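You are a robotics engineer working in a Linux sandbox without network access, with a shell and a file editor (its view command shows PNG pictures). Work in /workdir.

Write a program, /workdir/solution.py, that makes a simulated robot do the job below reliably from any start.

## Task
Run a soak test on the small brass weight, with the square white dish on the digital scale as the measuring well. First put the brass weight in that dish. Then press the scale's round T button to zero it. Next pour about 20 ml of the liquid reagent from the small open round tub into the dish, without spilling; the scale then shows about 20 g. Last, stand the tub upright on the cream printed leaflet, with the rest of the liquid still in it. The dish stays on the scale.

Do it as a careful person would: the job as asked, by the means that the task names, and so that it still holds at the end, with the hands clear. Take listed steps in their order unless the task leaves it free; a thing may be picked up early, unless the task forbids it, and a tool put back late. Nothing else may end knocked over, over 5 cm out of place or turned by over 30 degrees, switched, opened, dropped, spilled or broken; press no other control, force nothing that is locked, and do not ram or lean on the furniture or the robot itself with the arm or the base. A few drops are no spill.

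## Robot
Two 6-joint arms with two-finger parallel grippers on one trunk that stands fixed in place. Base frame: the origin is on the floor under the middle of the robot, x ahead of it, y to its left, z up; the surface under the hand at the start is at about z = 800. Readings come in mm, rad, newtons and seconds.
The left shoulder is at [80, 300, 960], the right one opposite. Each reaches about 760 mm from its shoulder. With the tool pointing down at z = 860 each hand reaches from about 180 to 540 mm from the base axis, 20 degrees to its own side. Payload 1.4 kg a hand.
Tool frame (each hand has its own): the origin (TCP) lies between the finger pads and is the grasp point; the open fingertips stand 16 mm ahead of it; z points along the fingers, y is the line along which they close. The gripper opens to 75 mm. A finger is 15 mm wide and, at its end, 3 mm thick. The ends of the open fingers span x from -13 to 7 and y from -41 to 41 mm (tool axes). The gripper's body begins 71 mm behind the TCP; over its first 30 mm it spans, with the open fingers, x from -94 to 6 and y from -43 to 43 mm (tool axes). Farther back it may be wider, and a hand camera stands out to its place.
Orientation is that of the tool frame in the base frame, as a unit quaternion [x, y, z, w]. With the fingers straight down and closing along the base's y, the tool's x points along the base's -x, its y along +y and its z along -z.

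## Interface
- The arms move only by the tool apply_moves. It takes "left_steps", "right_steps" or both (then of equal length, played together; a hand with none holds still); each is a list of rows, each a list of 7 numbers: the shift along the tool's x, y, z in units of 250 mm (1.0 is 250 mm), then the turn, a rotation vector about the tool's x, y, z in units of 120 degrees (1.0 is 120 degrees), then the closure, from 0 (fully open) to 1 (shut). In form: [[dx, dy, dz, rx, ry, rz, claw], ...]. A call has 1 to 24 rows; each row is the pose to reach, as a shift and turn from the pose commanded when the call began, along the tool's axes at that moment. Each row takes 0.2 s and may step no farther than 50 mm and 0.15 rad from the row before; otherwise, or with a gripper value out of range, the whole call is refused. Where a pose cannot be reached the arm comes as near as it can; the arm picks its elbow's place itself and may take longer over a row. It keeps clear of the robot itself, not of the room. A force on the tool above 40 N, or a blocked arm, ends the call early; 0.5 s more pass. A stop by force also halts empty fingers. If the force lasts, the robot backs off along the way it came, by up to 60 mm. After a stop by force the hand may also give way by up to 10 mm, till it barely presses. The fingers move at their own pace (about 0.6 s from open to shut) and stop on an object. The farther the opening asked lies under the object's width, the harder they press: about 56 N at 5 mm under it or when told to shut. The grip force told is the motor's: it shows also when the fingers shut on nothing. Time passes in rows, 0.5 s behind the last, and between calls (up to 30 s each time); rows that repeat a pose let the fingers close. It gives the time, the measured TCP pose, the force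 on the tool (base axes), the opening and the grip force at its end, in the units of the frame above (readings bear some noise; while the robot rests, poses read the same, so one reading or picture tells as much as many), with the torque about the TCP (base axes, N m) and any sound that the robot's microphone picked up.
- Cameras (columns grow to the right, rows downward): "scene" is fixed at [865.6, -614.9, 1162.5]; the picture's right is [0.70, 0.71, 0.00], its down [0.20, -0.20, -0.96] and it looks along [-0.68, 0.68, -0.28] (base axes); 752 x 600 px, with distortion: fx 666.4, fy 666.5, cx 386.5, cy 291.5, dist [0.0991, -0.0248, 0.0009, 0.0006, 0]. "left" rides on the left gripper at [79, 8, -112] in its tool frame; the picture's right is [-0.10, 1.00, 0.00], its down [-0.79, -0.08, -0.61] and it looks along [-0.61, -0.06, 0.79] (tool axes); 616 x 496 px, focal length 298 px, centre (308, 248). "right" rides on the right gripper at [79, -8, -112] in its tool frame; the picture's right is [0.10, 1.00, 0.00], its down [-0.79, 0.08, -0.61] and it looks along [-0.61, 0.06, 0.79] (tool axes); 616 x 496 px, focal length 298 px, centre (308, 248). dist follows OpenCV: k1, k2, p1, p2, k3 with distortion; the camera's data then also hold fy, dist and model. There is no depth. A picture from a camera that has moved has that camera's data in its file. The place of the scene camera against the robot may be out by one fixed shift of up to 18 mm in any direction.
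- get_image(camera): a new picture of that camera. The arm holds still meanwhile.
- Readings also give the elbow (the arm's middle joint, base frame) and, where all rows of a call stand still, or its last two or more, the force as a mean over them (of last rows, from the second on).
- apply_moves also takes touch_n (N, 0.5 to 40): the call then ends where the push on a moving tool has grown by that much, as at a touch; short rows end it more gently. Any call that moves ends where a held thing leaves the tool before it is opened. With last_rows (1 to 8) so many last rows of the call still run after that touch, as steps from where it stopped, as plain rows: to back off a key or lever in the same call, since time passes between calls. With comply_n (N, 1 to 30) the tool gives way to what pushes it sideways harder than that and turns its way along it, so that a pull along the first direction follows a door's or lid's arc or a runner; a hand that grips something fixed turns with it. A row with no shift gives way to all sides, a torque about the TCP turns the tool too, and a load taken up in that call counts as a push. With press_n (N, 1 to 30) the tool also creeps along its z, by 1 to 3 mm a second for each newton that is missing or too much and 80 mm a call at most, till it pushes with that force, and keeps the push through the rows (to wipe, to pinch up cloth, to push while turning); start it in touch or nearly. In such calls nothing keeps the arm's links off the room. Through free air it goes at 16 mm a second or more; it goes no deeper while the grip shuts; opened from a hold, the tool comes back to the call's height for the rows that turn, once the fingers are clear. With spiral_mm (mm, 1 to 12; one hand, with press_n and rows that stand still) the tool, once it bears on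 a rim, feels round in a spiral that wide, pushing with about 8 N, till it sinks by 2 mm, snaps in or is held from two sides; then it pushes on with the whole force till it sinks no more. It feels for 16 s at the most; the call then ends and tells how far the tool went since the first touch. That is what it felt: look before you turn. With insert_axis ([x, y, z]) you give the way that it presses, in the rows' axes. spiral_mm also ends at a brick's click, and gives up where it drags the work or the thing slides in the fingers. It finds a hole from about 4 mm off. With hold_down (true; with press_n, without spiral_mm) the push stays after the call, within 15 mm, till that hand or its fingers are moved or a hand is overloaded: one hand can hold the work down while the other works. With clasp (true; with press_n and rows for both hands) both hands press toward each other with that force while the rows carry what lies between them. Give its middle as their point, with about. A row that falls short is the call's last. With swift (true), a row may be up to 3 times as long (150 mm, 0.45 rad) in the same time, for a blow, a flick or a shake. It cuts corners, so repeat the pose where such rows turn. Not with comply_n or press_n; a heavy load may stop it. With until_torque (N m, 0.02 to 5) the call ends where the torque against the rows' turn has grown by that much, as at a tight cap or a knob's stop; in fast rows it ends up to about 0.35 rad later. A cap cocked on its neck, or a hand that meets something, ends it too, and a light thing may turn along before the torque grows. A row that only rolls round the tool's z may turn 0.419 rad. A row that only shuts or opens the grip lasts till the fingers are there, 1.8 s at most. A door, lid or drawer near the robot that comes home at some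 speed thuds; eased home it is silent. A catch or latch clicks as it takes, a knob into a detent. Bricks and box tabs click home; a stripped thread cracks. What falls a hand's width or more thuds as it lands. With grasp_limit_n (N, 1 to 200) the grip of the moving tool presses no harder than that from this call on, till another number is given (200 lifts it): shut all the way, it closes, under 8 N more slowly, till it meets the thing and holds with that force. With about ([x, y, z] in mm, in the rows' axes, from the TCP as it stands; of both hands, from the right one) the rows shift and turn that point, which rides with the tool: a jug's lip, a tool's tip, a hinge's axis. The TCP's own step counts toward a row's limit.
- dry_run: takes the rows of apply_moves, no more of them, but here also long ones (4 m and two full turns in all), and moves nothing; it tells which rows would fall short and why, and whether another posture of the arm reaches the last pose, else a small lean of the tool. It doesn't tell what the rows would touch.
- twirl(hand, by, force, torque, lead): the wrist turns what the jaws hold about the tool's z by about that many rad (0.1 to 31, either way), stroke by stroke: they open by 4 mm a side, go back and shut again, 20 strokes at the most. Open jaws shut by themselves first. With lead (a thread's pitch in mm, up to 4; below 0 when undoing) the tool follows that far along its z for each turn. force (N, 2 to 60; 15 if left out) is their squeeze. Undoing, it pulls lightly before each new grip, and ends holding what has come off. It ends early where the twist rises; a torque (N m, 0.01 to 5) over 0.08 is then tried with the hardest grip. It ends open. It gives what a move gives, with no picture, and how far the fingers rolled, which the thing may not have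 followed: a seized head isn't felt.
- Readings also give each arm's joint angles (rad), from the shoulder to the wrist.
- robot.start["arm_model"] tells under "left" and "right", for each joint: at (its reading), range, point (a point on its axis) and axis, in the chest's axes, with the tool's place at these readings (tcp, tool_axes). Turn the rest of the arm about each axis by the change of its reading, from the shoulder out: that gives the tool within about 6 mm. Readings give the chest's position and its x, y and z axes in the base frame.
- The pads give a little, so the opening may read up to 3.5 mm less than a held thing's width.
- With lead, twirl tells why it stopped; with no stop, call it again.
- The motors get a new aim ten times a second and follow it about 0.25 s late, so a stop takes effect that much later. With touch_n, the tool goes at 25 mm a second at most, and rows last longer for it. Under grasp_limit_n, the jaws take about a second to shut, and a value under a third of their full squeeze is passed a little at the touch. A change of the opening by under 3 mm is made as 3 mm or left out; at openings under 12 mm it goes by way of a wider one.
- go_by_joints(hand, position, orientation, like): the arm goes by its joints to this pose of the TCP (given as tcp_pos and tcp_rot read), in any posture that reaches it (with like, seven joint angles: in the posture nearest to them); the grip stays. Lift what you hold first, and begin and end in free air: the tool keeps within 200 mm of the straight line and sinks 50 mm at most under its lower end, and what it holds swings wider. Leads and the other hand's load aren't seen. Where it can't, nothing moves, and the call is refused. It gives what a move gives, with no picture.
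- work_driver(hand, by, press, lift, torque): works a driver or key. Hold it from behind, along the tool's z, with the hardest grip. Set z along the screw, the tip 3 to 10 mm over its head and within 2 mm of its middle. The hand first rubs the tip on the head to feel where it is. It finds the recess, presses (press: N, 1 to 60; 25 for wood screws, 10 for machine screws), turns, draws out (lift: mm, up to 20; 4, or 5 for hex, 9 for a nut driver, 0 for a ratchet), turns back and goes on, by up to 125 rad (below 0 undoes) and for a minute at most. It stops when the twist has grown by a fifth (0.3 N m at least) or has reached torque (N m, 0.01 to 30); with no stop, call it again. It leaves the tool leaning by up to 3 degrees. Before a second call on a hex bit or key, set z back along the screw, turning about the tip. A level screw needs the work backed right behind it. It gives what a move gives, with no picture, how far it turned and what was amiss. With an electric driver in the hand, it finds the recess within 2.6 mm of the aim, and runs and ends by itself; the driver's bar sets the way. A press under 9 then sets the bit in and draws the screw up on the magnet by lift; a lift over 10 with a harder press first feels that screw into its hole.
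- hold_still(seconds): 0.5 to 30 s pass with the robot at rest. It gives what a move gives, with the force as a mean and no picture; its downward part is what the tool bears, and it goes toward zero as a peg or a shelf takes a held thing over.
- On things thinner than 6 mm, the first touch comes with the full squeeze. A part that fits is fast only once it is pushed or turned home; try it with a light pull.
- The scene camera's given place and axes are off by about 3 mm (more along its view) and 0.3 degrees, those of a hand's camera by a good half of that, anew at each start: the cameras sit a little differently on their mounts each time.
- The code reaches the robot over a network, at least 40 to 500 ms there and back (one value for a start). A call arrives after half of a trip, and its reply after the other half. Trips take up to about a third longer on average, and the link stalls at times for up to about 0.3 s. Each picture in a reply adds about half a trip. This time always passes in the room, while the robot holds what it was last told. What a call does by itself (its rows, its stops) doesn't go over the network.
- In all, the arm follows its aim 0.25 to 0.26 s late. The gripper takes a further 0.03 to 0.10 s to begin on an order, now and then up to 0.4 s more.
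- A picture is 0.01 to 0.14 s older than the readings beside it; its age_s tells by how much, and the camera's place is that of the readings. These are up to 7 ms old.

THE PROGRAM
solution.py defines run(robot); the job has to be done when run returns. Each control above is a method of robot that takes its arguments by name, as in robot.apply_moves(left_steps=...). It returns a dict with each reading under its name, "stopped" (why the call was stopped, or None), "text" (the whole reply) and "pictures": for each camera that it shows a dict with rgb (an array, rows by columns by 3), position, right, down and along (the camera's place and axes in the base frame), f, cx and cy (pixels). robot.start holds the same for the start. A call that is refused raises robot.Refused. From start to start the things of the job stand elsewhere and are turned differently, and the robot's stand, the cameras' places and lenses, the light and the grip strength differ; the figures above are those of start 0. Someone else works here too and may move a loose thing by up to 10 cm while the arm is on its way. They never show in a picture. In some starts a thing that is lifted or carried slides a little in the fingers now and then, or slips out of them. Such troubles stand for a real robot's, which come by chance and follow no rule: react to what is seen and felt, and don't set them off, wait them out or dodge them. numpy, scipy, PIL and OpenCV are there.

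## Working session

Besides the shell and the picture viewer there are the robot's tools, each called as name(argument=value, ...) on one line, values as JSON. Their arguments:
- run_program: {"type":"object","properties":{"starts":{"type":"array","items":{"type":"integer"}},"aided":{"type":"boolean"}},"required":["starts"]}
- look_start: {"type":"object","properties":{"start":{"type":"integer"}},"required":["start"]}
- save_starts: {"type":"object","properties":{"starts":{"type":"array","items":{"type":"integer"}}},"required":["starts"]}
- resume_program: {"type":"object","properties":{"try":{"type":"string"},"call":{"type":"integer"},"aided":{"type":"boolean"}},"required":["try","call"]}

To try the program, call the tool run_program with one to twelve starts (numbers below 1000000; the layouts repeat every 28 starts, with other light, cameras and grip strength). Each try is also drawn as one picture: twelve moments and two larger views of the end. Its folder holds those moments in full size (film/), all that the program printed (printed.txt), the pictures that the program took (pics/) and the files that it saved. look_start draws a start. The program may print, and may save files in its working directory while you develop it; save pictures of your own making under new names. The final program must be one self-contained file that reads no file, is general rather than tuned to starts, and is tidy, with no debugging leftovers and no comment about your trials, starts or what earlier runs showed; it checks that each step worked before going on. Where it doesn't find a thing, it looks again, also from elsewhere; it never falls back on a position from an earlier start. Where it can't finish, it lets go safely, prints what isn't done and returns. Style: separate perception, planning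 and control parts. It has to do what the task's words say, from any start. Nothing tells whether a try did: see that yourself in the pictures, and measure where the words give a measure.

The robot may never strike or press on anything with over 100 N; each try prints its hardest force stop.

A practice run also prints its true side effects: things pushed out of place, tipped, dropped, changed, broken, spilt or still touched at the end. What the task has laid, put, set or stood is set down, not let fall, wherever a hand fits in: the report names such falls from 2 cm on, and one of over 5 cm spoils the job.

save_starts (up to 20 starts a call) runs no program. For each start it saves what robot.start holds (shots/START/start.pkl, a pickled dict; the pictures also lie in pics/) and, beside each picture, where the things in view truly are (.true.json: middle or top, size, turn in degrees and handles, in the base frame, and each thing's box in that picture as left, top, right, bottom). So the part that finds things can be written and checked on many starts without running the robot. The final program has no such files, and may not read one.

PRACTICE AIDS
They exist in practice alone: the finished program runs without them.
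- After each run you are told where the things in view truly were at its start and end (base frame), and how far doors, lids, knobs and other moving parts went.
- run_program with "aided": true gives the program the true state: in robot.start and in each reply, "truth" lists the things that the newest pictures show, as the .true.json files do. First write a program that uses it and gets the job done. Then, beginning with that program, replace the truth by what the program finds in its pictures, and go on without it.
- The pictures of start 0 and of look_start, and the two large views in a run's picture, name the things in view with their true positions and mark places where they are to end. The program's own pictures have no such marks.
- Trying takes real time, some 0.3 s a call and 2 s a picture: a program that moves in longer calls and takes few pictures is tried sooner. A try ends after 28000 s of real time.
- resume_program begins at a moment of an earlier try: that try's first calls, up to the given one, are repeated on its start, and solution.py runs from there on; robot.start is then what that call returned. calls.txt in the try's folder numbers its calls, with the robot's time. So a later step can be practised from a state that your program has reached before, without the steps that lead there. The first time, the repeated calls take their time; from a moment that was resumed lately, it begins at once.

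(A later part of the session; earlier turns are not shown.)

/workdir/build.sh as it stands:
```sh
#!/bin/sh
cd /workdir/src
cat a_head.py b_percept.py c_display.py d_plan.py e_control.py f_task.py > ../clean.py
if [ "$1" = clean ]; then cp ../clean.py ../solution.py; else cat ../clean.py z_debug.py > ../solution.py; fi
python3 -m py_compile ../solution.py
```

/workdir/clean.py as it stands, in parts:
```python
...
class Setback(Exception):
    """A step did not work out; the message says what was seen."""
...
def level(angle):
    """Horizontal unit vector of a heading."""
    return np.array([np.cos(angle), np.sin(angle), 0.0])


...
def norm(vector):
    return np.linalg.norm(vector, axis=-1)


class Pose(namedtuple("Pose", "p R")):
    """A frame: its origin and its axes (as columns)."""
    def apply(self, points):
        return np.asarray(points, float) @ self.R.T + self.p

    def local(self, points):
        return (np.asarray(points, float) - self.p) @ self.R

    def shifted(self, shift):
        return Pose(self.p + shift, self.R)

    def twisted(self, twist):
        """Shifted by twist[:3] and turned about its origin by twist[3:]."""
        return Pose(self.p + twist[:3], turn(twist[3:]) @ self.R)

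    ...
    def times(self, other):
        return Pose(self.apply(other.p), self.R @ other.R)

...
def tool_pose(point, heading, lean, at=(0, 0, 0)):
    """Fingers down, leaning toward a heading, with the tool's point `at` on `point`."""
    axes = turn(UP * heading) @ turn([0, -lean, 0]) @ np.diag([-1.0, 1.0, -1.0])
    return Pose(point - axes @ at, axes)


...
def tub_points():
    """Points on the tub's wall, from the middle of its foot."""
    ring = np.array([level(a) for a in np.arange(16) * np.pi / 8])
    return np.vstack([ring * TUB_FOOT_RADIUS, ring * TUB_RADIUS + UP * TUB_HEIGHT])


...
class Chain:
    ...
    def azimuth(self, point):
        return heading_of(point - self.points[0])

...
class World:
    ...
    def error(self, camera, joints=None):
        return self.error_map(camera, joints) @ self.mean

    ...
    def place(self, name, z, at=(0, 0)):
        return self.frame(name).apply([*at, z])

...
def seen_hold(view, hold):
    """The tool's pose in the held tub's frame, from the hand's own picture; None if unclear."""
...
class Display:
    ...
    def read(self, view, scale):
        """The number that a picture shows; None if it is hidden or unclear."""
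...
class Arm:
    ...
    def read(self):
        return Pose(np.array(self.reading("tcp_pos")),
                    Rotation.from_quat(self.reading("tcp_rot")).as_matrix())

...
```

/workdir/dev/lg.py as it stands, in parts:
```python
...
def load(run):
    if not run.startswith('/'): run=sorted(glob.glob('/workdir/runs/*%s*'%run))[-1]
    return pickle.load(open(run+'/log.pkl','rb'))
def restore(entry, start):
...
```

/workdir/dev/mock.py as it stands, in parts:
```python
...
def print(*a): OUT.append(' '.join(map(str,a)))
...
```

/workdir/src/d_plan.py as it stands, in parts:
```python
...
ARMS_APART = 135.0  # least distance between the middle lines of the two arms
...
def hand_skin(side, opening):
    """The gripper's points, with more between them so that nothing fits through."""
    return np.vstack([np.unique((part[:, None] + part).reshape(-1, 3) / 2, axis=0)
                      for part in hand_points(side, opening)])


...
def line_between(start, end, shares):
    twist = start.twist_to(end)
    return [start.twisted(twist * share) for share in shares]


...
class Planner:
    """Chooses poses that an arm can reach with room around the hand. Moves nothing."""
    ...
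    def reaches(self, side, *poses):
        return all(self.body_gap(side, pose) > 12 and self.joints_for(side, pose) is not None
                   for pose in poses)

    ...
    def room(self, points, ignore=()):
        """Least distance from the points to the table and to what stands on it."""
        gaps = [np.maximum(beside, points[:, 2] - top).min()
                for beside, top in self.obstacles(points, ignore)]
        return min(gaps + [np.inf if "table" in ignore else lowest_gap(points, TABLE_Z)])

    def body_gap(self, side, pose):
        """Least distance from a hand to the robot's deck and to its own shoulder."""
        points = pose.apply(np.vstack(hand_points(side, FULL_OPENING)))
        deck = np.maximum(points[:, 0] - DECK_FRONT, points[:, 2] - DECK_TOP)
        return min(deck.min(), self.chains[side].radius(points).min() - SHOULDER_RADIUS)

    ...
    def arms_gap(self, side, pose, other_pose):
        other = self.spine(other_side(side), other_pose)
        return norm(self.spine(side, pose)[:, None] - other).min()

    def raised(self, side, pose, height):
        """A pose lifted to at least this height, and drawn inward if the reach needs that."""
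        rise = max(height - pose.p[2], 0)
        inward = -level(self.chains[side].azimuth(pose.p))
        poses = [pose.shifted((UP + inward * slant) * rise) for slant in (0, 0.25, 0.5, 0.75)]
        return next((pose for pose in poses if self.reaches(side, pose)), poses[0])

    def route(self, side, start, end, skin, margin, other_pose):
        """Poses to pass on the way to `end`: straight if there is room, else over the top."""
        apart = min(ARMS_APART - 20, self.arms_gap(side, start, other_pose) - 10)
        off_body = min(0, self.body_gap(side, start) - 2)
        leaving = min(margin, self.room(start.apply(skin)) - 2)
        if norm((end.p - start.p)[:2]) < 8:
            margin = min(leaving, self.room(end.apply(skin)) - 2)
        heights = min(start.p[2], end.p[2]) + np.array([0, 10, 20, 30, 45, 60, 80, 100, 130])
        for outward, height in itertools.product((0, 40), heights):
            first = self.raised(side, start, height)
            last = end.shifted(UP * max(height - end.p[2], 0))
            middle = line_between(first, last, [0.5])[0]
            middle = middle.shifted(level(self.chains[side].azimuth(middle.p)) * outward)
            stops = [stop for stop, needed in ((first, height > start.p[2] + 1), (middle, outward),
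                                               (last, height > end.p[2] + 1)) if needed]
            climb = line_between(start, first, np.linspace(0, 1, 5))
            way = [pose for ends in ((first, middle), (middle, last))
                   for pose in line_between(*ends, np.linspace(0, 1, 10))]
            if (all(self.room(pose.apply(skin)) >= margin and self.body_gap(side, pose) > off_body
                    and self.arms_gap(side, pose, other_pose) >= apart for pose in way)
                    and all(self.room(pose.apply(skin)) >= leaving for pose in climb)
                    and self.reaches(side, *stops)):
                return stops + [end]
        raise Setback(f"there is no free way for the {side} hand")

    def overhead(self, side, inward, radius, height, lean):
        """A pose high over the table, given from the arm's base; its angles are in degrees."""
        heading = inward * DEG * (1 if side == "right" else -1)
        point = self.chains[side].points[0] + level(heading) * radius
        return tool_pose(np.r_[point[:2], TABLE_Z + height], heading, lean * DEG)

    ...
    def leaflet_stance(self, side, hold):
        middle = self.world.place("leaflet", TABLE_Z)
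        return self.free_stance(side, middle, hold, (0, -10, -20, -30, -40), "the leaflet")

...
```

View /workdir/runs/020_start241/film.png

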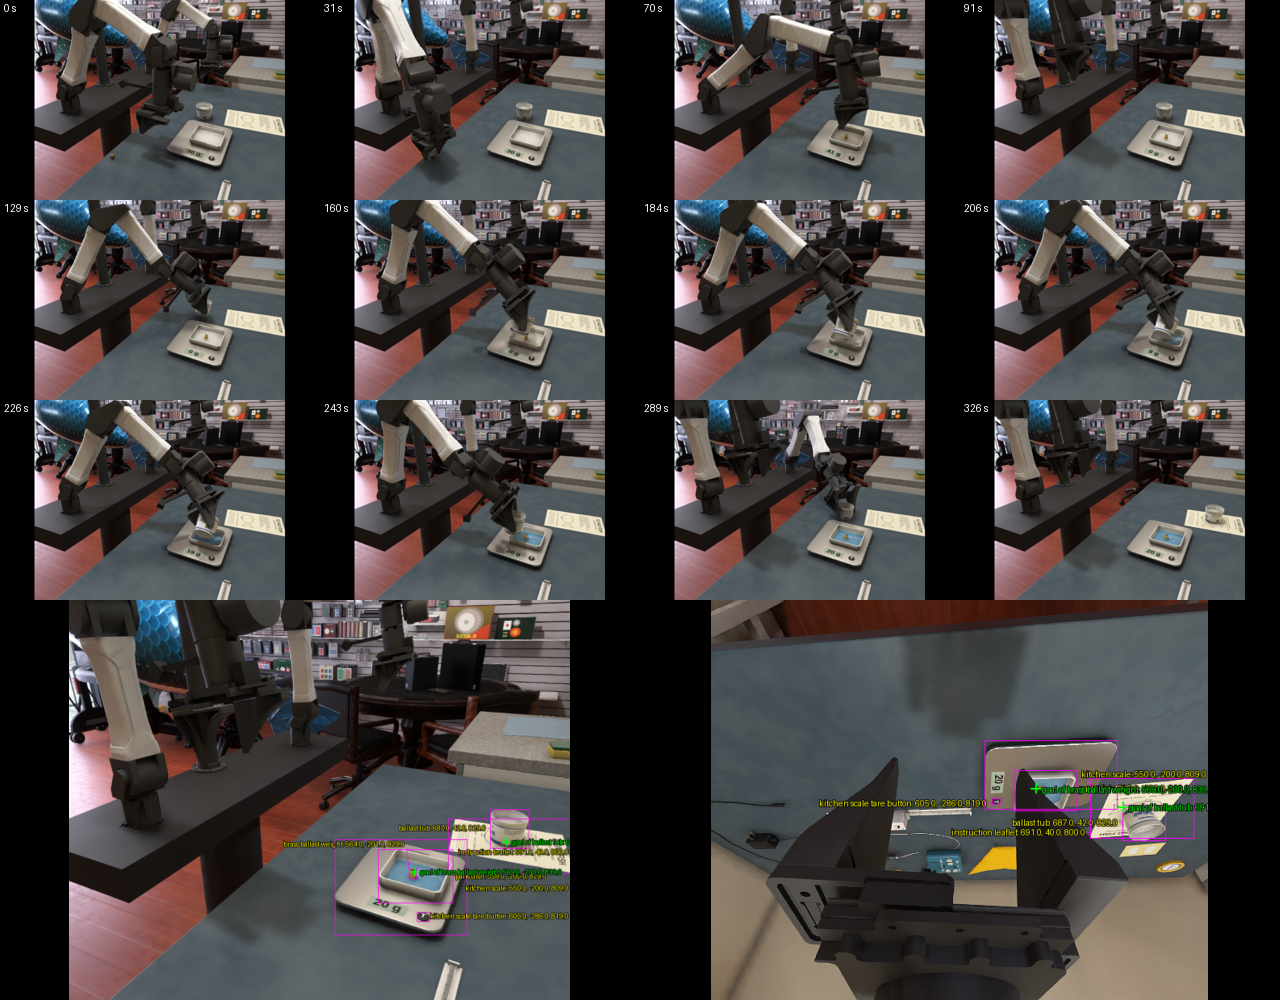

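```bash
cd /workdir && cp -r src /tmp/src_020 && python3 - <<'EOF'
s=open('src/d_plan.py').read()
a=s.index('    def route('); b=s.index('    def overhead(')
s=s[:a]+'''    def route(self, side, start, end, skin, margin, other_pose):
        """Poses to pass on the way to `end`: straight if there is room, else over the top."""
        apart = min(ARMS_APART - 20, self.arms_gap(side, start, other_pose) - 10)
        off_body = min(0, self.body_gap(side, start) - 2)
        end_margin = min(margin, *(self.room(pose.apply(skin)) - 2 for pose in (start, end)))
        if norm((end.p - start.p)[:2]) < 8:
            margin = end_margin
        heights = min(start.p[2], end.p[2]) + np.array([0, 10, 20, 30, 45, 60, 80, 100, 130])
        shares = np.linspace(0, 1, 10)
        for outward, height in itertools.product((0, 40), heights):
            first, last = (self.raised(side, pose, height) for pose in (start, end))
            middle = line_between(first, last, [0.5])[0]
            middle = middle.shifted(level(self.chains[side].azimuth(middle.p)) * outward)
            stops = [stop for stop, needed in ((first, height > start.p[2] + 1), (middle, outward),
                                               (last, height > end.p[2] + 1)) if needed]
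            way = line_between(first, middle, shares) + line_between(middle, last, shares)
            ramps = line_between(start, first, shares) + line_between(last, end, shares)
            if (all(self.room(pose.apply(skin)) >= margin and self.body_gap(side, pose) > off_body
                    and self.arms_gap(side, pose, other_pose) >= apart for pose in way)
                    and all(self.room(pose.apply(skin)) >= end_margin for pose in ramps)
                    and self.reaches(side, *stops)):
                return stops + [end]
        raise Setback(f"there is no free way for the {side} hand")

'''+s[b:]
open('src/d_plan.py','w').write(s)
EOF
./build.sh && awk 'length>100 {print FILENAME":"FNR": "$0}' src/[a-f]*.py; cd dev
cat > r241.py <<'EOF'
from lg import *
log,start=load('020_start241')
views=[(i,e) for i,e in enumerate(log) if e[0]=='view' and e[1]=='right' and 242<e[2]['clock']<248]
i,e=views[-1]; w,v,rd=restore(e,start); P=S.Planner(w)
def pose(side): return S.Pose(np.array(rd[side+'_tcp_pos']),S.Rotation.from_quat(rd[side+'_tcp_rot']).as_matrix()).twisted(w.error(side))
hold=S.seen_hold(v if not setattr(v,'free',v.bare) else v,S.tool_pose(S.UP*31,0,55*S.DEG,S.TUB_GRIP))
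end=P.leaflet_stance('right',hold); print('stance',end.p,'leaflet',w.place('leaflet',0)); end=end.shifted(S.UP*45).times(hold)
skin=np.vstack([S.hand_skin('right',63),hold.local(S.tub_points())])
print('up reach',[P.reaches('right',end.shifted(S.UP*h)) for h in (0,10,20,30,45)])
try: print([p.p for p in P.route('right',pose('right'),end,skin,26,pose('left'))])
except S.Setback as x: print(x)
EOF
python3 r241.py
(timeout 500 python3 mock.py 500 530 > /tmp/m1.txt 2>&1 && echo done1 & timeout 500 python3 mock.py 530 560 > /tmp/m2.txt 2>&1 && echo done2; wait); cat /tmp/m1.txt /tmp/m2.txt | cut -c1-170 | head -40
```

```text
stance [671.73  25.29 800.  ] leaflet [689.38  34.69   0.  ]
up reach [True, True, False, False, False]
[array([664.89,  21.92, 894.2 ]), array([669.31,  24.27, 874.2 ])]
done2
done1
519 L 15 w [ 420. -486.] tub [437. 153.] dish [ 520. -200.] 139 10s 
         slide [-13.   0.  10.] -7 
      Trying to pour 20 g into the dish: the tub has slid too far in the fingers to pour from. 
      Trying to pour 20 g into the dish: the tub has slid too far in the fingers to pour from. 
         slide [-3.  0.  6.] 9 
      Trying to pour 20 g into the dish: the tub has slid in the fingers. 
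      Trying to pour 20 g into the dish: the tub tips no farther, with 0 g poured. 
      Trying to pour 20 g into the dish: the tub tips no farther, with 0 g poured. 
      Done; the scale shows 20 g.
521 L 17 w [ 400. -433.] tub [471. -33.] dish [ 570. -200.] 134 20s 
         slide [-11.   0.   8.] -4 
      Trying to pour 20 g into the dish: the tub has slid in the fingers. 
      Trying to pour 20 g into the dish: the tub has slid too far in the fingers to pour from. 
      Trying to pour 20 g into the dish: the tub has slid too far in the fingers to pour from. 
         slide [-4.  0.  9.] 7 
      Trying to pour 20 g into the dish: the hand cannot tip the tub over the dish. 
      Trying to pour 20 g into the dish: the hand cannot tip the tub over the dish. 
      Done; the scale shows 20 g.
```

```bash
cd /workdir && ./build.sh clean && cmp clean.py solution.py && wc -l solution.py && grep -n "open(\|pickle\|truth\|debug\|print(" solution.py; grep -n "#" solution.py | grep -v "# --" | cut -c1-130; awk 'length>100' solution.py | wc -l; md5sum solution.py
```

```text
1712 solution.py
1691:                print(f"Trying to {name}: {setback}.")
1706:            print("Not done:", "; ".join(undone) + ".")
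1708:            print(f"Done; the scale shows {self.poured} g.")
19:# Sizes of the things, and heights of their faces where they stand.
28:DECK_FRONT, DECK_TOP, SHOULDER_RADIUS = 175.0, 855.0, 85.0  # the robot's own body
30:DOSE = 20  # grams to pour
137:    ELBOW_BEND = 0.62  # least reading of the elbow that leaves it clearly bent
246:# An outline is rows of: point (3), way along it (3), way across it (3), and whether the
247:# picture is expected to darken in that last way (1).
363:# A fit holds nine values (the camera's twist and the thing's x, y, yaw), what the picture
364:# tells about them (in information form) and how much of the thing bore it out.
712:# The display's characters: width of the cell and the middle lines of the strokes.
801:WEIGHT_GRIP = np.array([-2.0, 0.0, 10.5])  # tool point that goes on the weight's middle
802:TUB_GRIP = np.array([-3.0, 0.0, 2.0])      # tool point that goes on the tub's axis...
803:TUB_GRIP_HEIGHT = 31.0                     # ...this high above its foot
808:CARRY_GAP = 26.0    # room under a carried tub, so that it touches nothing if it slides
809:ARMS_APART = 135.0  # least distance between the middle lines of the two arms
811:# Where the tub's lip hangs, the hand's heading, how far that swings while the tub is tipped,
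812:# and to which side of the heading it is tipped.
1131:    FRICTION = np.array([3, 9, 7, 4, 3, 3]) * 1e-3  # about how far a joint trails its command
1137:        self.trend = np.zeros(6)  # the way that each joint was last driven
1335:        self.lookouts_failed = 0  # how often the display was lost from sight while pouring
1336:        self.tilt = 0.0           # how far the tub has been tipped so far
1468:            arm.move(arm.pose.shifted(UP * 3), 3)  # so that the tips will not scrape the dish
1604:                arm.steer(arm.aim.twisted(step), 5)  # uncorrected, so that no joint turns back
0
ea34af23745a7a61ac56941a859f08cb  solution.py
```

run_program(starts=[242,243,244,245,246,247,248,249,250,251,269,281], aided=false)

```text
start 242: the program ran to its end; ended at 379 s after 338 calls; force stops 0; side effects: none; picture: runs/021_start242/film.png
truly, at the start (base frame, mm): brass ballast weight middle [310.0, -359.0, 807.0], turned 6.0 degrees; parts dish middle [520.0, -150.0, 829.0], turned 0.0 degrees; kitchen scale tare button middle [555.0, -236.0, 819.0], slid to -0.0 (shut 0.0, open 2.0); ballast tub middle [459.0, 172.0, 829.0], turned -100.0 degrees; instruction leaflet middle [640.0, 90.0, 800.0], its own corners [[528.0, 154.0, 800.0], [543.0, 4.0, 800.0], [752.0, 26.0, 800.0], [737.0, 176.0, 800.0]], 100% lying open; kitchen scale middle [500.0, -150.0, 809.0], turned 0.0 degrees; pod motor middle [614.0, -464.0, 823.0], turned 0.0 degrees; toothed track middle [610.0, -465.0, 802.0], slid to -0.0 (shut -130.0, open 140.0); tail lead middle [734.0, -446.0, 804.0]; tail left key middle [808.0, -362.0, 831.0], slid to -0.0 (shut 0.0, open 2.0); sponge middle [740.0, 560.0, 876.0]; tail right key middle [830.0, -362.0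, 831.0], slid to -0.0 (shut 0.0, open 2.0); sticky tab middle [827.0, 222.0, 801.0], turned 8.0 degrees
truly, at the end (base frame, mm): brass ballast weight middle [507.0, -152.0, 829.0], turned 37.0 degrees; parts dish middle [519.0, -150.0, 829.0], turned 0.0 degrees; kitchen scale tare button middle [555.0, -236.0, 819.0], slid to -0.0 (shut 0.0, open 2.0); ballast tub middle [649.0, 87.0, 829.0], turned -100.0 degrees; instruction leaflet middle [640.0, 90.0, 800.0], its own corners [[528.0, 154.0, 800.0], [544.0, 4.0, 800.0], [752.0, 26.0, 800.0], [737.0, 175.0, 800.0]], 100% lying open; kitchen scale middle [500.0, -150.0, 809.0], turned 0.0 degrees; pod motor middle [614.0, -464.0, 823.0], turned 0.0 degrees; toothed track middle [610.0, -465.0, 802.0], slid to -0.0 (shut -130.0, open 140.0)
truly, parts that move: kitchen scale tare button slides from 0 (shut) to 2 (open) mm: -0 at the start, -0 to 2 on the way, -0 at the end; toothed track slides from -130 (shut) to 140 (open) mm: -0 at the start, -0 to -0 on the way, -0 at the end; tail left key slides from 0 (shut) to 2 (open) mm: -0 at the start, -0 to -0 on the way, -0 at the end; tail right key slides from 0 (shut) to 2 (open) mm: -0 at the start, -0 to -0 on the way, -0 at the end; climb key slides from 0 (shut) to 2 (open) mm: -0 at the start, -0 to -0 on the way, -0 at the end; battery lid turns from 0 (shut) to 105 (open) degrees: -0 at the start, -0 to -0 on the way, -0 at the end; channel switch slides from 0 (shut) to 8 (open) mm: 8 at the start, 8 to 8 on the way, 8 at the end; remote power switch slides from 0 (shut) to 8 (open) mm: 0 at the start, 0 to 0 on the way, 0 at the end
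Trying to pour 20 g into the dish: the display cannot be followed.
Done; the scale shows 20 g.

start 243: the program ran to its end; ended at 253 s after 212 calls; force stops 0; side effects: none; picture: runs/021_start243/film.png
truly, at the start (base frame, mm): brass ballast weight middle [360.0, -289.0, 807.0], turned -116.0 degrees; parts dish middle [520.0, -100.0, 829.0], turned 0.0 degrees; kitchen scale tare button middle [555.0, -186.0, 819.0], slid to -0.0 (shut 0.0, open 2.0); ballast tub middle [456.0, 112.0, 829.0], turned -177.0 degrees; instruction leaflet middle [640.0, 140.0, 800.0], its own corners [[528.0, 204.0, 800.0], [543.0, 54.0, 800.0], [752.0, 76.0, 800.0], [737.0, 226.0, 800.0]], 100% lying open; kitchen scale middle [500.0, -100.0, 809.0], turned 0.0 degrees; toothed track middle [610.0, -415.0, 802.0], slid to -0.0 (shut -130.0, open 140.0); sticky tab middle [827.0, 272.0, 801.0], turned 8.0 degrees; release card middle [830.0, 250.0, 800.0], turned 8.0 degrees
truly, at the end (base frame, mm): brass ballast weight middle [511.0, -103.0, 829.0], turned -95.0 degrees; parts dish middle [519.0, -100.0, 829.0], turned 0.0 degrees; kitchen scale tare button middle [555.0, -186.0, 819.0], slid to -0.0 (shut 0.0, open 2.0); ballast tub middle [648.0, 140.0, 829.0], turned -168.0 degrees; instruction leaflet middle [641.0, 140.0, 800.0], its own corners [[529.0, 203.0, 800.0], [545.0, 54.0, 800.0], [753.0, 76.0, 800.0], [737.0, 226.0, 800.0]], 100% lying open; pod motor middle [614.0, -414.0, 823.0], turned 0.0 degrees; kitchen scale middle [500.0, -100.0, 809.0], turned 0.0 degrees; toothed track middle [610.0, -415.0, 802.0], slid to -0.0 (shut -130.0, open 140.0)
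truly, parts that move: kitchen scale tare button slides from 0 (shut) to 2 (open) mm: -0 at the start, -0 to 2 on the way, -0 at the end; toothed track slides from -130 (shut) to 140 (open) mm: -0 at the start, -0 to -0 on the way, -0 at the end; tail left key slides from 0 (shut) to 2 (open) mm: -0 at the start, -0 to -0 on the way, -0 at the end; tail right key slides from 0 (shut) to 2 (open) mm: -0 at the start, -0 to -0 on the way, -0 at the end; channel switch slides from 0 (shut) to 8 (open) mm: 8 at the start, 8 to 8 on the way, 8 at the end; climb key slides from 0 (shut) to 2 (open) mm: -0 at the start, -0 to -0 on the way, -0 at the end; remote power switch slides from 0 (shut) to 8 (open) mm: 0 at the start, 0 to 0 on the way, 0 at the end; battery lid turns from 0 (shut) to 105 (open) degrees: -0 at the start, -0 to -0 on the way, -0 at the end
Done; the scale shows 20 g.

start 244: the program ran to its end; ended at 260 s after 160 calls; force stops 0; side effects: none; picture: runs/021_start244/film.png
truly, at the start (base frame, mm): brass ballast weight middle [464.0, -419.0, 807.0], turned 175.0 degrees; parts dish middle [470.0, -200.0, 829.0], turned 0.0 degrees; kitchen scale tare button middle [505.0, -286.0, 819.0], slid to -0.0 (shut 0.0, open 2.0); ballast tub middle [278.0, -117.0, 829.0], turned 136.0 degrees; instruction leaflet middle [590.0, 40.0, 800.0], its own corners [[478.0, 104.0, 800.0], [493.0, -46.0, 800.0], [702.0, -24.0, 800.0], [687.0, 126.0, 800.0]], 100% lying open; pod power switch middle [557.0, -506.0, 843.0], slid to 0.0 (shut 0.0, open 6.0); pod motor middle [564.0, -514.0, 823.0], turned 0.0 degrees; toothed track middle [560.0, -515.0, 802.0], slid to -0.0 (shut -130.0, open 140.0); sponge middle [690.0, 510.0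, 876.0]; sticky tab middle [777.0, 172.0, 801.0], turned 8.0 degrees; release card middle [780.0, 150.0, 800.0], turned 8.0 degrees; sticky tab middle [783.0, 128.0, 801.0], turned 8.0 degrees
truly, at the end (base frame, mm): brass ballast weight middle [460.0, -201.0, 829.0], turned -155.0 degrees; parts dish middle [470.0, -200.0, 829.0], turned 0.0 degrees; kitchen scale tare button middle [505.0, -286.0, 819.0], slid to -0.0 (shut 0.0, open 2.0); ballast tub middle [596.0, 38.0, 829.0], turned -175.0 degrees; instruction leaflet middle [591.0, 39.0, 800.0], its own corners [[479.0, 103.0, 800.0], [495.0, -46.0, 800.0], [704.0, -24.0, 800.0], [687.0, 125.0, 800.0]], 100% lying open; kitchen scale middle [450.0, -200.0, 809.0], turned 0.0 degrees; pod power switch middle [557.0, -506.0, 843.0], slid to 0.0 (shut 0.0, open 6.0); pod motor middle [564.0, -514.0, 823.0], turned 0.0 degrees; toothed track middle [560.0, -515.0, 802.0], slid to -0.0 (shut -130.0, open 140.0)
truly, parts that move: kitchen scale tare button slides from 0 (shut) to 2 (open) mm: -0 at the start, -0 to 2 on the way, -0 at the end; pod power switch slides from 0 (shut) to 6 (open) mm: 0 at the start, 0 to 0 on the way, 0 at the end; toothed track slides from -130 (shut) to 140 (open) mm: -0 at the start, -0 to -0 on the way, -0 at the end; tail left key slides from 0 (shut) to 2 (open) mm: -0 at the start, -0 to -0 on the way, -0 at the end; tail right key slides from 0 (shut) to 2 (open) mm: -0 at the start, -0 to -0 on the way, -0 at the end; battery lid turns from 0 (shut) to 105 (open) degrees: -0 at the start, -0 to -0 on the way, -0 at the end; rocker arm turns from 0 (shut) to 35 (open) degrees: -0 at the start, -0 to -0 on the way, -0 at the end; channel switch slides from 0 (shut)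 to 8 (open) mm: 8 at the start, 8 to 8 on the way, 8 at the end
Done; the scale shows 20 g.

start 245: the program ran to its end; ended at 230 s after 168 calls; force stops 0; side effects: none; picture: runs/021_start245/film.png
truly, at the start (base frame, mm): brass ballast weight middle [307.0, -368.0, 807.0], turned -179.0 degrees; parts dish middle [520.0, -150.0, 829.0], turned 0.0 degrees; kitchen scale tare button middle [555.0, -236.0, 819.0], slid to -0.0 (shut 0.0, open 2.0); ballast tub middle [389.0, 44.0, 829.0], turned 53.0 degrees; instruction leaflet middle [640.0, 90.0, 800.0], its own corners [[528.0, 154.0, 800.0], [543.0, 4.0, 800.0], [752.0, 26.0, 800.0], [737.0, 176.0, 800.0]], 100% lying open; kitchen scale middle [500.0, -150.0, 809.0], turned 0.0 degrees; toothed track middle [610.0, -465.0, 802.0], slid to -0.0 (shut -130.0, open 140.0); tail lead middle [734.0, -446.0, 804.0]; sponge middle [740.0, 560.0, 876.0]; sticky tab middle [827.0, 222.0, 801.0], turned 8.0 degrees
truly, at the end (base frame, mm): brass ballast weight middle [510.0, -155.0, 829.0], turned -148.0 degrees; parts dish middle [520.0, -150.0, 829.0], turned 0.0 degrees; kitchen scale tare button middle [555.0, -236.0, 819.0], slid to -0.0 (shut 0.0, open 2.0); ballast tub middle [647.0, 87.0, 829.0], turned 71.0 degrees; instruction leaflet middle [641.0, 89.0, 800.0], its own corners [[529.0, 153.0, 800.0], [545.0, 4.0, 800.0], [754.0, 26.0, 800.0], [738.0, 175.0, 800.0]], 100% lying open; kitchen scale middle [500.0, -150.0, 809.0], turned 0.0 degrees; pod motor middle [614.0, -464.0, 823.0], turned 0.0 degrees; toothed track middle [610.0, -465.0, 802.0], slid to -0.0 (shut -130.0, open 140.0)
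truly, parts that move: kitchen scale tare button slides from 0 (shut) to 2 (open) mm: -0 at the start, -0 to 2 on the way, -0 at the end; toothed track slides from -130 (shut) to 140 (open) mm: -0 at the start, -0 to -0 on the way, -0 at the end; tail left key slides from 0 (shut) to 2 (open) mm: -0 at the start, -0 to -0 on the way, -0 at the end; tail right key slides from 0 (shut) to 2 (open) mm: -0 at the start, -0 to -0 on the way, -0 at the end; battery lid turns from 0 (shut) to 105 (open) degrees: -0 at the start, -0 to -0 on the way, -0 at the end; channel switch slides from 0 (shut) to 8 (open) mm: 8 at the start, 8 to 8 on the way, 8 at the end; remote power switch slides from 0 (shut) to 8 (open) mm: 0 at the start, 0 to 0 on the way, 0 at the end; climb key slides from 0 (shut) to 2 (open) mm: -0 at the start, -0 to -0 on the way, -0 at the end
Done; the scale shows 20 g.

start 246: the program ran to its end; ended at 275 s after 205 calls; force stops 0; side effects: none; picture: runs/021_start246/film.png
truly, at the start (base frame, mm): brass ballast weight middle [369.0, -298.0, 807.0], turned -110.0 degrees; parts dish middle [520.0, -200.0, 829.0], turned 0.0 degrees; kitchen scale tare button middle [555.0, -286.0, 819.0], slid to -0.0 (shut 0.0, open 2.0); ballast tub middle [355.0, 24.0, 829.0], turned -106.0 degrees; instruction leaflet middle [640.0, 40.0, 800.0], its own corners [[528.0, 104.0, 800.0], [543.0, -46.0, 800.0], [752.0, -24.0, 800.0], [737.0, 126.0, 800.0]], 100% lying open; kitchen scale middle [500.0, -200.0, 809.0], turned 0.0 degrees; pod motor middle [614.0, -514.0, 823.0], turned 0.0 degrees; toothed track middle [610.0, -515.0, 802.0], slid to -0.0 (shut -130.0, open 140.0); tail lead middle [734.0, -496.0, 804.0];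 sponge middle [740.0, 510.0, 876.0]
truly, at the end (base frame, mm): brass ballast weight middle [508.0, -202.0, 829.0], turned -98.0 degrees; parts dish middle [520.0, -200.0, 829.0], turned 0.0 degrees; kitchen scale tare button middle [555.0, -286.0, 819.0], slid to -0.0 (shut 0.0, open 2.0); ballast tub middle [644.0, 38.0, 829.0], turned -88.0 degrees; instruction leaflet middle [641.0, 40.0, 800.0], its own corners [[528.0, 103.0, 800.0], [545.0, -46.0, 800.0], [753.0, -24.0, 800.0], [737.0, 125.0, 800.0]], 100% lying open; kitchen scale middle [500.0, -200.0, 809.0], turned 0.0 degrees; pod motor middle [614.0, -514.0, 823.0], turned 0.0 degrees; toothed track middle [610.0, -515.0, 802.0], slid to -0.0 (shut -130.0, open 140.0)
truly, parts that move: kitchen scale tare button slides from 0 (shut) to 2 (open) mm: -0 at the start, -0 to 2 on the way, -0 at the end; toothed track slides from -130 (shut) to 140 (open) mm: -0 at the start, -0 to -0 on the way, -0 at the end; tail left key slides from 0 (shut) to 2 (open) mm: -0 at the start, -0 to -0 on the way, -0 at the end; pod power switch slides from 0 (shut) to 6 (open) mm: 0 at the start, 0 to 0 on the way, 0 at the end; tail right key slides from 0 (shut) to 2 (open) mm: -0 at the start, -0 to -0 on the way, -0 at the end; channel switch slides from 0 (shut) to 8 (open) mm: 8 at the start, 8 to 8 on the way, 8 at the end; remote power switch slides from 0 (shut) to 8 (open) mm: 0 at the start, 0 to 0 on the way, 0 at the end; battery lid turns from 0 (shut) to 105 (open) degrees: -0 at the start, -0 to -0 on the way, -0 at the end
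Done; the scale shows 21 g.

start 247: the program ran to its end; ended at 306 s after 225 calls; force stops 0; side effects: none; picture: runs/021_start247/film.png
truly, at the start (base frame, mm): brass ballast weight middle [436.0, -397.0, 807.0], turned 98.0 degrees; parts dish middle [520.0, -150.0, 829.0], turned 0.0 degrees; kitchen scale tare button middle [555.0, -236.0, 819.0], slid to -0.0 (shut 0.0, open 2.0); ballast tub middle [477.0, 153.0, 829.0], turned -79.0 degrees; instruction leaflet middle [640.0, 90.0, 800.0], its own corners [[528.0, 154.0, 800.0], [543.0, 4.0, 800.0], [752.0, 26.0, 800.0], [737.0, 176.0, 800.0]], 100% lying open; kitchen scale middle [500.0, -150.0, 809.0], turned 0.0 degrees; pod power switch middle [607.0, -456.0, 843.0], slid to 0.0 (shut 0.0, open 6.0); pod motor middle [614.0, -464.0, 823.0], turned 0.0 degrees; toothed track middle [610.0, -465.0, 802.0], slid to -0.0 (shut -130.0, open 140.0); sponge middle [740.0, 560.0, 876.0]; sticky tab middle [827.0, 222.0, 801.0], turned 8.0 degrees
truly, at the end (base frame, mm): brass ballast weight middle [511.0, -152.0, 829.0], turned 130.0 degrees; parts dish middle [520.0, -150.0, 829.0], turned 0.0 degrees; kitchen scale tare button middle [555.0, -236.0, 819.0], slid to -0.0 (shut 0.0, open 2.0); ballast tub middle [645.0, 89.0, 829.0], turned -80.0 degrees; instruction leaflet middle [641.0, 90.0, 800.0], its own corners [[529.0, 154.0, 800.0], [544.0, 5.0, 800.0], [753.0, 26.0, 800.0], [738.0, 175.0, 800.0]], 100% lying open; kitchen scale middle [500.0, -150.0, 809.0], turned 0.0 degrees; pod power switch middle [607.0, -456.0, 843.0], slid to 0.0 (shut 0.0, open 6.0); pod motor middle [614.0, -464.0, 823.0], turned 0.0 degrees; toothed track middle [610.0, -465.0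, 802.0], slid to -0.0 (shut -130.0, open 140.0)
truly, parts that move: kitchen scale tare button slides from 0 (shut) to 2 (open) mm: -0 at the start, -0 to 2 on the way, -0 at the end; pod power switch slides from 0 (shut) to 6 (open) mm: 0 at the start, 0 to 0 on the way, 0 at the end; toothed track slides from -130 (shut) to 140 (open) mm: -0 at the start, -0 to -0 on the way, -0 at the end; tail left key slides from 0 (shut) to 2 (open) mm: -0 at the start, -0 to -0 on the way, -0 at the end; tail right key slides from 0 (shut) to 2 (open) mm: -0 at the start, -0 to -0 on the way, -0 at the end; rocker arm turns from 0 (shut) to 35 (open) degrees: -0 at the start, -0 to -0 on the way, -0 at the end; battery lid turns from 0 (shut) to 105 (open) degrees: -0 at the start, -0 to -0 on the way, -0 at the end; channel switch slides from 0 (shut) to 8 (open) mm: 8 at the start, 8 to 8 on the way, 8 at the end
Done; the scale shows 20 g.

start 248: the program ran to its end; ended at 221 s after 173 calls; force stops 0; side effects: none; picture: runs/021_start248/film.png
truly, at the start (base frame, mm): brass ballast weight middle [342.0, -254.0, 807.0], turned -157.0 degrees; parts dish middle [520.0, -150.0, 829.0], turned 0.0 degrees; kitchen scale tare button middle [555.0, -236.0, 819.0], slid to -0.0 (shut 0.0, open 2.0); ballast tub middle [390.0, 117.0, 829.0], turned 135.0 degrees; instruction leaflet middle [640.0, 90.0, 800.0], its own corners [[528.0, 154.0, 800.0], [543.0, 4.0, 800.0], [752.0, 26.0, 800.0], [737.0, 176.0, 800.0]], 100% lying open; kitchen scale middle [500.0, -150.0, 809.0], turned 0.0 degrees; toothed track middle [610.0, -465.0, 802.0], slid to -0.0 (shut -130.0, open 140.0); sponge middle [740.0, 560.0, 876.0]; sticky tab middle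 [827.0, 222.0, 801.0], turned 8.0 degrees
truly, at the end (base frame, mm): brass ballast weight middle [509.0, -153.0, 829.0], turned -148.0 degrees; parts dish middle [520.0, -150.0, 829.0], turned 0.0 degrees; kitchen scale tare button middle [555.0, -236.0, 819.0], slid to -0.0 (shut 0.0, open 2.0); ballast tub middle [647.0, 88.0, 829.0], turned 144.0 degrees; instruction leaflet middle [642.0, 89.0, 800.0], its own corners [[530.0, 152.0, 800.0], [546.0, 3.0, 800.0], [755.0, 26.0, 800.0], [739.0, 175.0, 800.0]], 100% lying open; kitchen scale middle [500.0, -150.0, 809.0], turned 0.0 degrees; pod motor middle [614.0, -464.0, 823.0], turned 0.0 degrees; toothed track middle [610.0, -465.0, 802.0], slid to -0.0 (shut -130.0, open 140.0)
truly, parts that move: kitchen scale tare button slides from 0 (shut) to 2 (open) mm: -0 at the start, -0 to 2 on the way, -0 at the end; toothed track slides from -130 (shut) to 140 (open) mm: -0 at the start, -0 to -0 on the way, -0 at the end; tail left key slides from 0 (shut) to 2 (open) mm: -0 at the start, -0 to -0 on the way, -0 at the end; pod power switch slides from 0 (shut) to 6 (open) mm: 0 at the start, 0 to 0 on the way, 0 at the end; battery lid turns from 0 (shut) to 105 (open) degrees: -0 at the start, -0 to -0 on the way, -0 at the end; tail right key slides from 0 (shut) to 2 (open) mm: -0 at the start, -0 to -0 on the way, -0 at the end; channel switch slides from 0 (shut) to 8 (open) mm: 8 at the start, 8 to 8 on the way, 8 at the end; remote power switch slides from 0 (shut) to 8 (open) mm: 0 at the start, 0 to 0 on the way, 0 at the end
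Done; the scale shows 20 g.

start 249: the program ran to its end; ended at 245 s after 187 calls; force stops 0; side effects: none; picture: runs/021_start249/film.png
truly, at the start (base frame, mm): brass ballast weight middle [350.0, -350.0, 807.0], turned -114.0 degrees; parts dish middle [520.0, -150.0, 829.0], turned 0.0 degrees; kitchen scale tare button middle [555.0, -236.0, 819.0], slid to -0.0 (shut 0.0, open 2.0); ballast tub middle [379.0, 129.0, 829.0], turned 42.0 degrees; instruction leaflet middle [640.0, 90.0, 800.0], its own corners [[528.0, 154.0, 800.0], [543.0, 4.0, 800.0], [752.0, 26.0, 800.0], [737.0, 176.0, 800.0]], 100% lying open; kitchen scale middle [500.0, -150.0, 809.0], turned 0.0 degrees; toothed track middle [610.0, -465.0, 802.0], slid to -0.0 (shut -130.0, open 140.0); sponge middle [740.0, 560.0, 876.0]; sticky tab middle [827.0, 222.0, 801.0], turned 8.0 degrees
truly, at the end (base frame, mm): brass ballast weight middle [510.0, -153.0, 829.0], turned -86.0 degrees; parts dish middle [520.0, -150.0, 829.0], turned 0.0 degrees; kitchen scale tare button middle [555.0, -236.0, 819.0], slid to -0.0 (shut 0.0, open 2.0); ballast tub middle [645.0, 88.0, 829.0], turned 61.0 degrees; instruction leaflet middle [642.0, 89.0, 800.0], its own corners [[528.0, 151.0, 800.0], [547.0, 2.0, 800.0], [755.0, 27.0, 800.0], [737.0, 176.0, 800.0]], 100% lying open; kitchen scale middle [500.0, -150.0, 809.0], turned 0.0 degrees; pod motor middle [614.0, -464.0, 823.0], turned 0.0 degrees; toothed track middle [610.0, -465.0, 802.0], slid to -0.0 (shut -130.0, open 140.0)
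truly, parts that move: kitchen scale tare button slides from 0 (shut) to 2 (open) mm: -0 at the start, -0 to 2 on the way, -0 at the end; toothed track slides from -130 (shut) to 140 (open) mm: -0 at the start, -0 to -0 on the way, -0 at the end; tail left key slides from 0 (shut) to 2 (open) mm: -0 at the start, -0 to -0 on the way, -0 at the end; tail right key slides from 0 (shut) to 2 (open) mm: -0 at the start, -0 to -0 on the way, -0 at the end; channel switch slides from 0 (shut) to 8 (open) mm: 8 at the start, 8 to 8 on the way, 8 at the end; remote power switch slides from 0 (shut) to 8 (open) mm: 0 at the start, 0 to 0 on the way, 0 at the end; battery lid turns from 0 (shut) to 105 (open) degrees: -0 at the start, -0 to -0 on the way, -0 at the end; climb key slides from 0 (shut) to 2 (open) mm: -0 at the start, -0 to -0 on the way, -0 at the end
Done; the scale shows 21 g.

start 250: the program ran to its end; ended at 303 s after 226 calls; force stops 0; side effects: none; picture: runs/021_start250/film.png
truly, at the start (base frame, mm): brass ballast weight middle [492.0, -384.0, 807.0], turned 65.0 degrees; parts dish middle [520.0, -150.0, 829.0], turned 0.0 degrees; kitchen scale tare button middle [555.0, -236.0, 819.0], slid to -0.0 (shut 0.0, open 2.0); ballast tub middle [442.0, 58.0, 829.0], turned -38.0 degrees; instruction leaflet middle [640.0, 90.0, 800.0], its own corners [[528.0, 154.0, 800.0], [543.0, 4.0, 800.0], [752.0, 26.0, 800.0], [737.0, 176.0, 800.0]], 100% lying open; pod motor middle [614.0, -464.0, 823.0], turned 0.0 degrees; toothed track middle [610.0, -465.0, 802.0], slid to -0.0 (shut -130.0, open 140.0); sponge middle [740.0, 560.0, 876.0]; sticky tab middle [827.0, 222.0, 801.0], turned 8.0 degrees
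truly, at the end (base frame, mm): brass ballast weight middle [507.0, -155.0, 829.0], turned 96.0 degrees; parts dish middle [520.0, -150.0, 829.0], turned 0.0 degrees; kitchen scale tare button middle [555.0, -236.0, 819.0], slid to -0.0 (shut 0.0, open 2.0); ballast tub middle [645.0, 89.0, 829.0], turned -26.0 degrees; instruction leaflet middle [641.0, 90.0, 800.0], its own corners [[529.0, 153.0, 800.0], [544.0, 4.0, 800.0], [753.0, 26.0, 800.0], [738.0, 175.0, 800.0]], 100% lying open; kitchen scale middle [500.0, -150.0, 809.0], turned 0.0 degrees; pod motor middle [614.0, -464.0, 823.0], turned 0.0 degrees; toothed track middle [610.0, -465.0, 802.0], slid to -0.0 (shut -130.0, open 140.0)
truly, parts that move: kitchen scale tare button slides from 0 (shut) to 2 (open) mm: -0 at the start, -0 to 2 on the way, -0 at the end; toothed track slides from -130 (shut) to 140 (open) mm: -0 at the start, -0 to -0 on the way, -0 at the end; tail left key slides from 0 (shut) to 2 (open) mm: -0 at the start, -0 to -0 on the way, -0 at the end; tail right key slides from 0 (shut) to 2 (open) mm: -0 at the start, -0 to -0 on the way, -0 at the end; remote power switch slides from 0 (shut) to 8 (open) mm: 0 at the start, 0 to 0 on the way, 0 at the end; battery lid turns from 0 (shut) to 105 (open) degrees: -0 at the start, -0 to -0 on the way, -0 at the end; channel switch slides from 0 (shut) to 8 (open) mm: 8 at the start, 8 to 8 on the way, 8 at the end; rocker arm turns from 0 (shut) to 35 (open) degrees: -0 at the start, -0 to -0 on the way, -0 at the end
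Done; the scale shows 20 g.

start 251: the program ran to its end; ended at 230 s after 191 calls; force stops 0; side effects: none; picture: runs/021_start251/film.png
truly, at the start (base frame, mm): brass ballast weight middle [305.0, -131.0, 807.0], turned 120.0 degrees; parts dish middle [520.0, -50.0, 829.0], turned 0.0 degrees; kitchen scale tare button middle [555.0, -136.0, 819.0], slid to -0.0 (shut 0.0, open 2.0); ballast tub middle [340.0, 111.0, 829.0], turned -162.0 degrees; instruction leaflet middle [640.0, 190.0, 800.0], its own corners [[528.0, 254.0, 800.0], [543.0, 104.0, 800.0], [752.0, 126.0, 800.0], [737.0, 276.0, 800.0]], 100% lying open; pod motor middle [614.0, -364.0, 823.0], turned 0.0 degrees; toothed track middle [610.0, -365.0, 802.0], slid to -0.0 (shut -130.0, open 140.0); kitchen scale middle [500.0, -50.0, 809.0], turned 0.0 degrees; tail lead middle [734.0, -346.0, 804.0]; tail left key middle [808.0, -262.0, 831.0], slid to -0.0 (shut 0.0, open 2.0); tail right key middle [830.0, -262.0, 831.0], slid to -0.0 (shut 0.0, open 2.0); sticky tab middle [827.0, 322.0, 801.0], turned 8.0 degrees; release card middle [830.0, 300.0, 800.0], turned 8.0 degrees; sticky tab middle [833.0, 278.0, 801.0], turned 8.0 degrees; tail motor middle [810.0, -460.0, 813.0], turned 180.0 degrees
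truly, at the end (base frame, mm): brass ballast weight middle [511.0, -56.0, 829.0], turned 113.0 degrees; parts dish middle [520.0, -50.0, 829.0], turned 0.0 degrees; kitchen scale tare button middle [555.0, -136.0, 819.0], slid to -0.0 (shut 0.0, open 2.0); ballast tub middle [645.0, 189.0, 829.0], turned -112.0 degrees; instruction leaflet middle [642.0, 190.0, 800.0], its own corners [[529.0, 253.0, 800.0], [546.0, 104.0, 800.0], [754.0, 127.0, 800.0], [738.0, 276.0, 800.0]], 100% lying open; pod motor middle [614.0, -364.0, 823.0], turned 0.0 degrees; toothed track middle [610.0, -365.0, 802.0], slid to -0.0 (shut -130.0, open 140.0); kitchen scale middle [500.0, -50.0, 809.0], turned 0.0 degrees
truly, parts that move: kitchen scale tare button slides from 0 (shut) to 2 (open) mm: -0 at the start, -0 to 2 on the way, -0 at the end; toothed track slides from -130 (shut) to 140 (open) mm: -0 at the start, -0 to -0 on the way, -0 at the end; tail left key slides from 0 (shut) to 2 (open) mm: -0 at the start, -0 to -0 on the way, -0 at the end; tail right key slides from 0 (shut) to 2 (open) mm: -0 at the start, -0 to -0 on the way, -0 at the end; channel switch slides from 0 (shut) to 8 (open) mm: 8 at the start, 8 to 8 on the way, 8 at the end; climb key slides from 0 (shut) to 2 (open) mm: -0 at the start, -0 to -0 on the way, -0 at the end; remote power switch slides from 0 (shut) to 8 (open) mm: 0 at the start, 0 to 0 on the way, 0 at the end; battery lid turns from 0 (shut) to 105 (open) degrees: -0 at the start, -0 to -0 on the way, -0 at the end
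Done; the scale shows 20 g.

start 269: the program ran to its end; ended at 294 s after 191 calls; force stops 0; side effects: none; picture: runs/021_start269/film.png
truly, at the start (base frame, mm): brass ballast weight middle [330.0, -399.0, 807.0], turned -51.0 degrees; parts dish middle [570.0, -200.0, 829.0], turned 0.0 degrees; kitchen scale tare button middle [605.0, -286.0, 819.0], slid to -0.0 (shut 0.0, open 2.0); ballast tub middle [504.0, -25.0, 829.0], turned -91.0 degrees; instruction leaflet middle [690.0, 40.0, 800.0], its own corners [[578.0, 104.0, 800.0], [593.0, -46.0, 800.0], [802.0, -24.0, 800.0], [787.0, 126.0, 800.0]], 100% lying open; kitchen scale middle [550.0, -200.0, 809.0], turned 0.0 degrees; pod motor middle [664.0, -514.0, 823.0], turned 0.0 degrees; toothed track middle [660.0, -515.0, 802.0], slid to -0.0 (shut -130.0, open 140.0); tail lead middle [784.0, -496.0, 804.0]; sponge middle [790.0, 510.0, 876.0]
truly, at the end (base frame, mm): brass ballast weight middle [555.0, -200.0, 829.0], turned -20.0 degrees; parts dish middle [570.0, -200.0, 829.0], turned 0.0 degrees; kitchen scale tare button middle [605.0, -286.0, 819.0], slid to -0.0 (shut 0.0, open 2.0); ballast tub middle [675.0, 35.0, 829.0], turned -95.0 degrees; instruction leaflet middle [690.0, 40.0, 800.0], its own corners [[578.0, 104.0, 800.0], [594.0, -45.0, 800.0], [802.0, -24.0, 800.0], [787.0, 126.0, 800.0]], 100% lying open; kitchen scale middle [550.0, -200.0, 809.0], turned 0.0 degrees
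truly, parts that move: kitchen scale tare button slides from 0 (shut) to 2 (open) mm: -0 at the start, -0 to 2 on the way, -0 at the end; toothed track slides from -130 (shut) to 140 (open) mm: -0 at the start, -0 to -0 on the way, -0 at the end; tail left key slides from 0 (shut) to 2 (open) mm: -0 at the start, -0 to -0 on the way, -0 at the end; tail right key slides from 0 (shut) to 2 (open) mm: -0 at the start, -0 to -0 on the way, -0 at the end; channel switch slides from 0 (shut) to 8 (open) mm: 8 at the start, 8 to 8 on the way, 8 at the end; remote power switch slides from 0 (shut) to 8 (open) mm: 0 at the start, 0 to 0 on the way, 0 at the end; battery lid turns from 0 (shut) to 105 (open) degrees: -0 at the start, -0 to -0 on the way, -0 at the end; climb key slides from 0 (shut) to 2 (open) mm: -0 at the start, -0 to -0 on the way, -0 at the end
Trying to put the weight in the dish: the weight is not where it was.
Done; the scale shows 20 g.

start 281: the program ran to its end; ended at 286 s after 286 calls; force stops 0; side effects: none; picture: runs/021_start281/film.png
truly, at the start (base frame, mm): brass ballast weight middle [587.0, -299.0, 807.0], turned 60.0 degrees; parts dish middle [570.0, -150.0, 829.0], turned 0.0 degrees; kitchen scale tare button middle [605.0, -236.0, 819.0], slid to -0.0 (shut 0.0, open 2.0); ballast tub middle [512.0, 133.0, 829.0], turned 14.0 degrees; instruction leaflet middle [690.0, 90.0, 800.0], its own corners [[578.0, 154.0, 800.0], [593.0, 4.0, 800.0], [802.0, 26.0, 800.0], [787.0, 176.0, 800.0]], 100% lying open; toothed track middle [660.0, -465.0, 802.0], slid to -0.0 (shut -130.0, open 140.0)
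truly, at the end (base frame, mm): brass ballast weight middle [565.0, -151.0, 829.0], turned 35.0 degrees; parts dish middle [570.0, -150.0, 829.0], turned 0.0 degrees; kitchen scale tare button middle [605.0, -236.0, 819.0], slid to -0.0 (shut 0.0, open 2.0); ballast tub middle [695.0, 87.0, 829.0], turned 16.0 degrees; instruction leaflet middle [692.0, 90.0, 800.0], its own corners [[579.0, 153.0, 800.0], [595.0, 4.0, 800.0], [804.0, 26.0, 800.0], [788.0, 175.0, 800.0]], 100% lying open; kitchen scale middle [550.0, -150.0, 809.0], turned 0.0 degrees; pod motor middle [664.0, -464.0, 823.0], turned 0.0 degrees; toothed track middle [660.0, -465.0, 802.0], slid to -0.0 (shut -130.0, open 140.0)
truly, parts that move: kitchen scale tare button slides from 0 (shut) to 2 (open) mm: -0 at the start, -0 to 2 on the way, -0 at the end; toothed track slides from -130 (shut) to 140 (open) mm: -0 at the start, -0 to -0 on the way, -0 at the end; tail left key slides from 0 (shut) to 2 (open) mm: -0 at the start, -0 to -0 on the way, -0 at the end; tail right key slides from 0 (shut) to 2 (open) mm: -0 at the start, -0 to -0 on the way, -0 at the end; battery lid turns from 0 (shut) to 105 (open) degrees: -0 at the start, -0 to -0 on the way, -0 at the end; climb key slides from 0 (shut) to 2 (open) mm: -0 at the start, -0 to -0 on the way, -0 at the end; dive key slides from 0 (shut) to 2 (open) mm: -0 at the start, -0 to -0 on the way, -0 at the end; battery lid catch slides from 0 (shut) to 7 (open) mm: 0 at the start, 0 to 0 on the way, 0 at the end
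Done; the scale shows 20 g.
```

```bash
cd /workdir && ls runs/021_start242/film runs/021_start242 && ls runs/021_start242/pics | tail -4 && python3 -c "
import cv2,glob
for f in sorted(glob.glob('runs/021_start242/film/*.png'))[-3:]+sorted(glob.glob('runs/021_start242/film/*.jpg'))[-3:]: print(f,cv2.imread(f).shape)"
```

```text
runs/021_start242:
calls.txt
film
film.png
pics
printed.txt
solution.py

runs/021_start242/film:
00_0s.png
01_18s.png
02_44s.png
03_63s.png
04_84s.png
05_109s.png
06_137s.png
07_172s.png
08_214s.png
09_252s.png
10_313s.png
11_379s.png
368_left.json
368_left.png
376_left.json
376_left.png
runs/021_start242/film/09_252s.png (400, 640, 3)
runs/021_start242/film/10_313s.png (400, 640, 3)
runs/021_start242/film/11_379s.png (400, 640, 3)
```

```bash
cd /workdir && python3 - <<'EOF'
import cv2,glob,numpy as np,re,json
ims=[];tubs=[]
for r in sorted(glob.glob('runs/021_*')):
    f=cv2.imread(r+'/film.png'); end=f[600:1000,69:570]
    hsv=cv2.cvtColor(end,cv2.COLOR_BGR2HSV)
    crop=cv2.resize(f[780:1000,240:570],None,fx=1.5,fy=1.5,interpolation=cv2.INTER_CUBIC)
    e=cv2.imread(sorted(glob.glob(r+'/film/*.png'))[-1])[170:400,240:572]
    e=cv2.resize(e,None,fx=1.5,fy=1.5,interpolation=cv2.INTER_CUBIC)
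    cv2.putText(e,r[-3:],(5,22),0,.8,(0,255,0),2); ims.append(e)
    p=sorted(glob.glob(r+'/pics/*.png'))[-1]
    t=cv2.imread(p)[60:330,150:470].copy(); cv2.putText(t,r[-3:]+p.split('_')[-1][:5],(5,22),0,.7,(0,255,0),2); tubs.append(t)
cv2.imwrite('pics/ends.png',np.vstack([np.hstack(ims[i:i+3]) for i in range(0,12,3)]))
cv2.imwrite('pics/tubs.png',np.vstack([np.hstack(tubs[i:i+4]) for i in range(0,12,4)]))
EOF
for r in runs/021_*; do cmp $r/solution.py solution.py; done; echo same
```

```text
same
```

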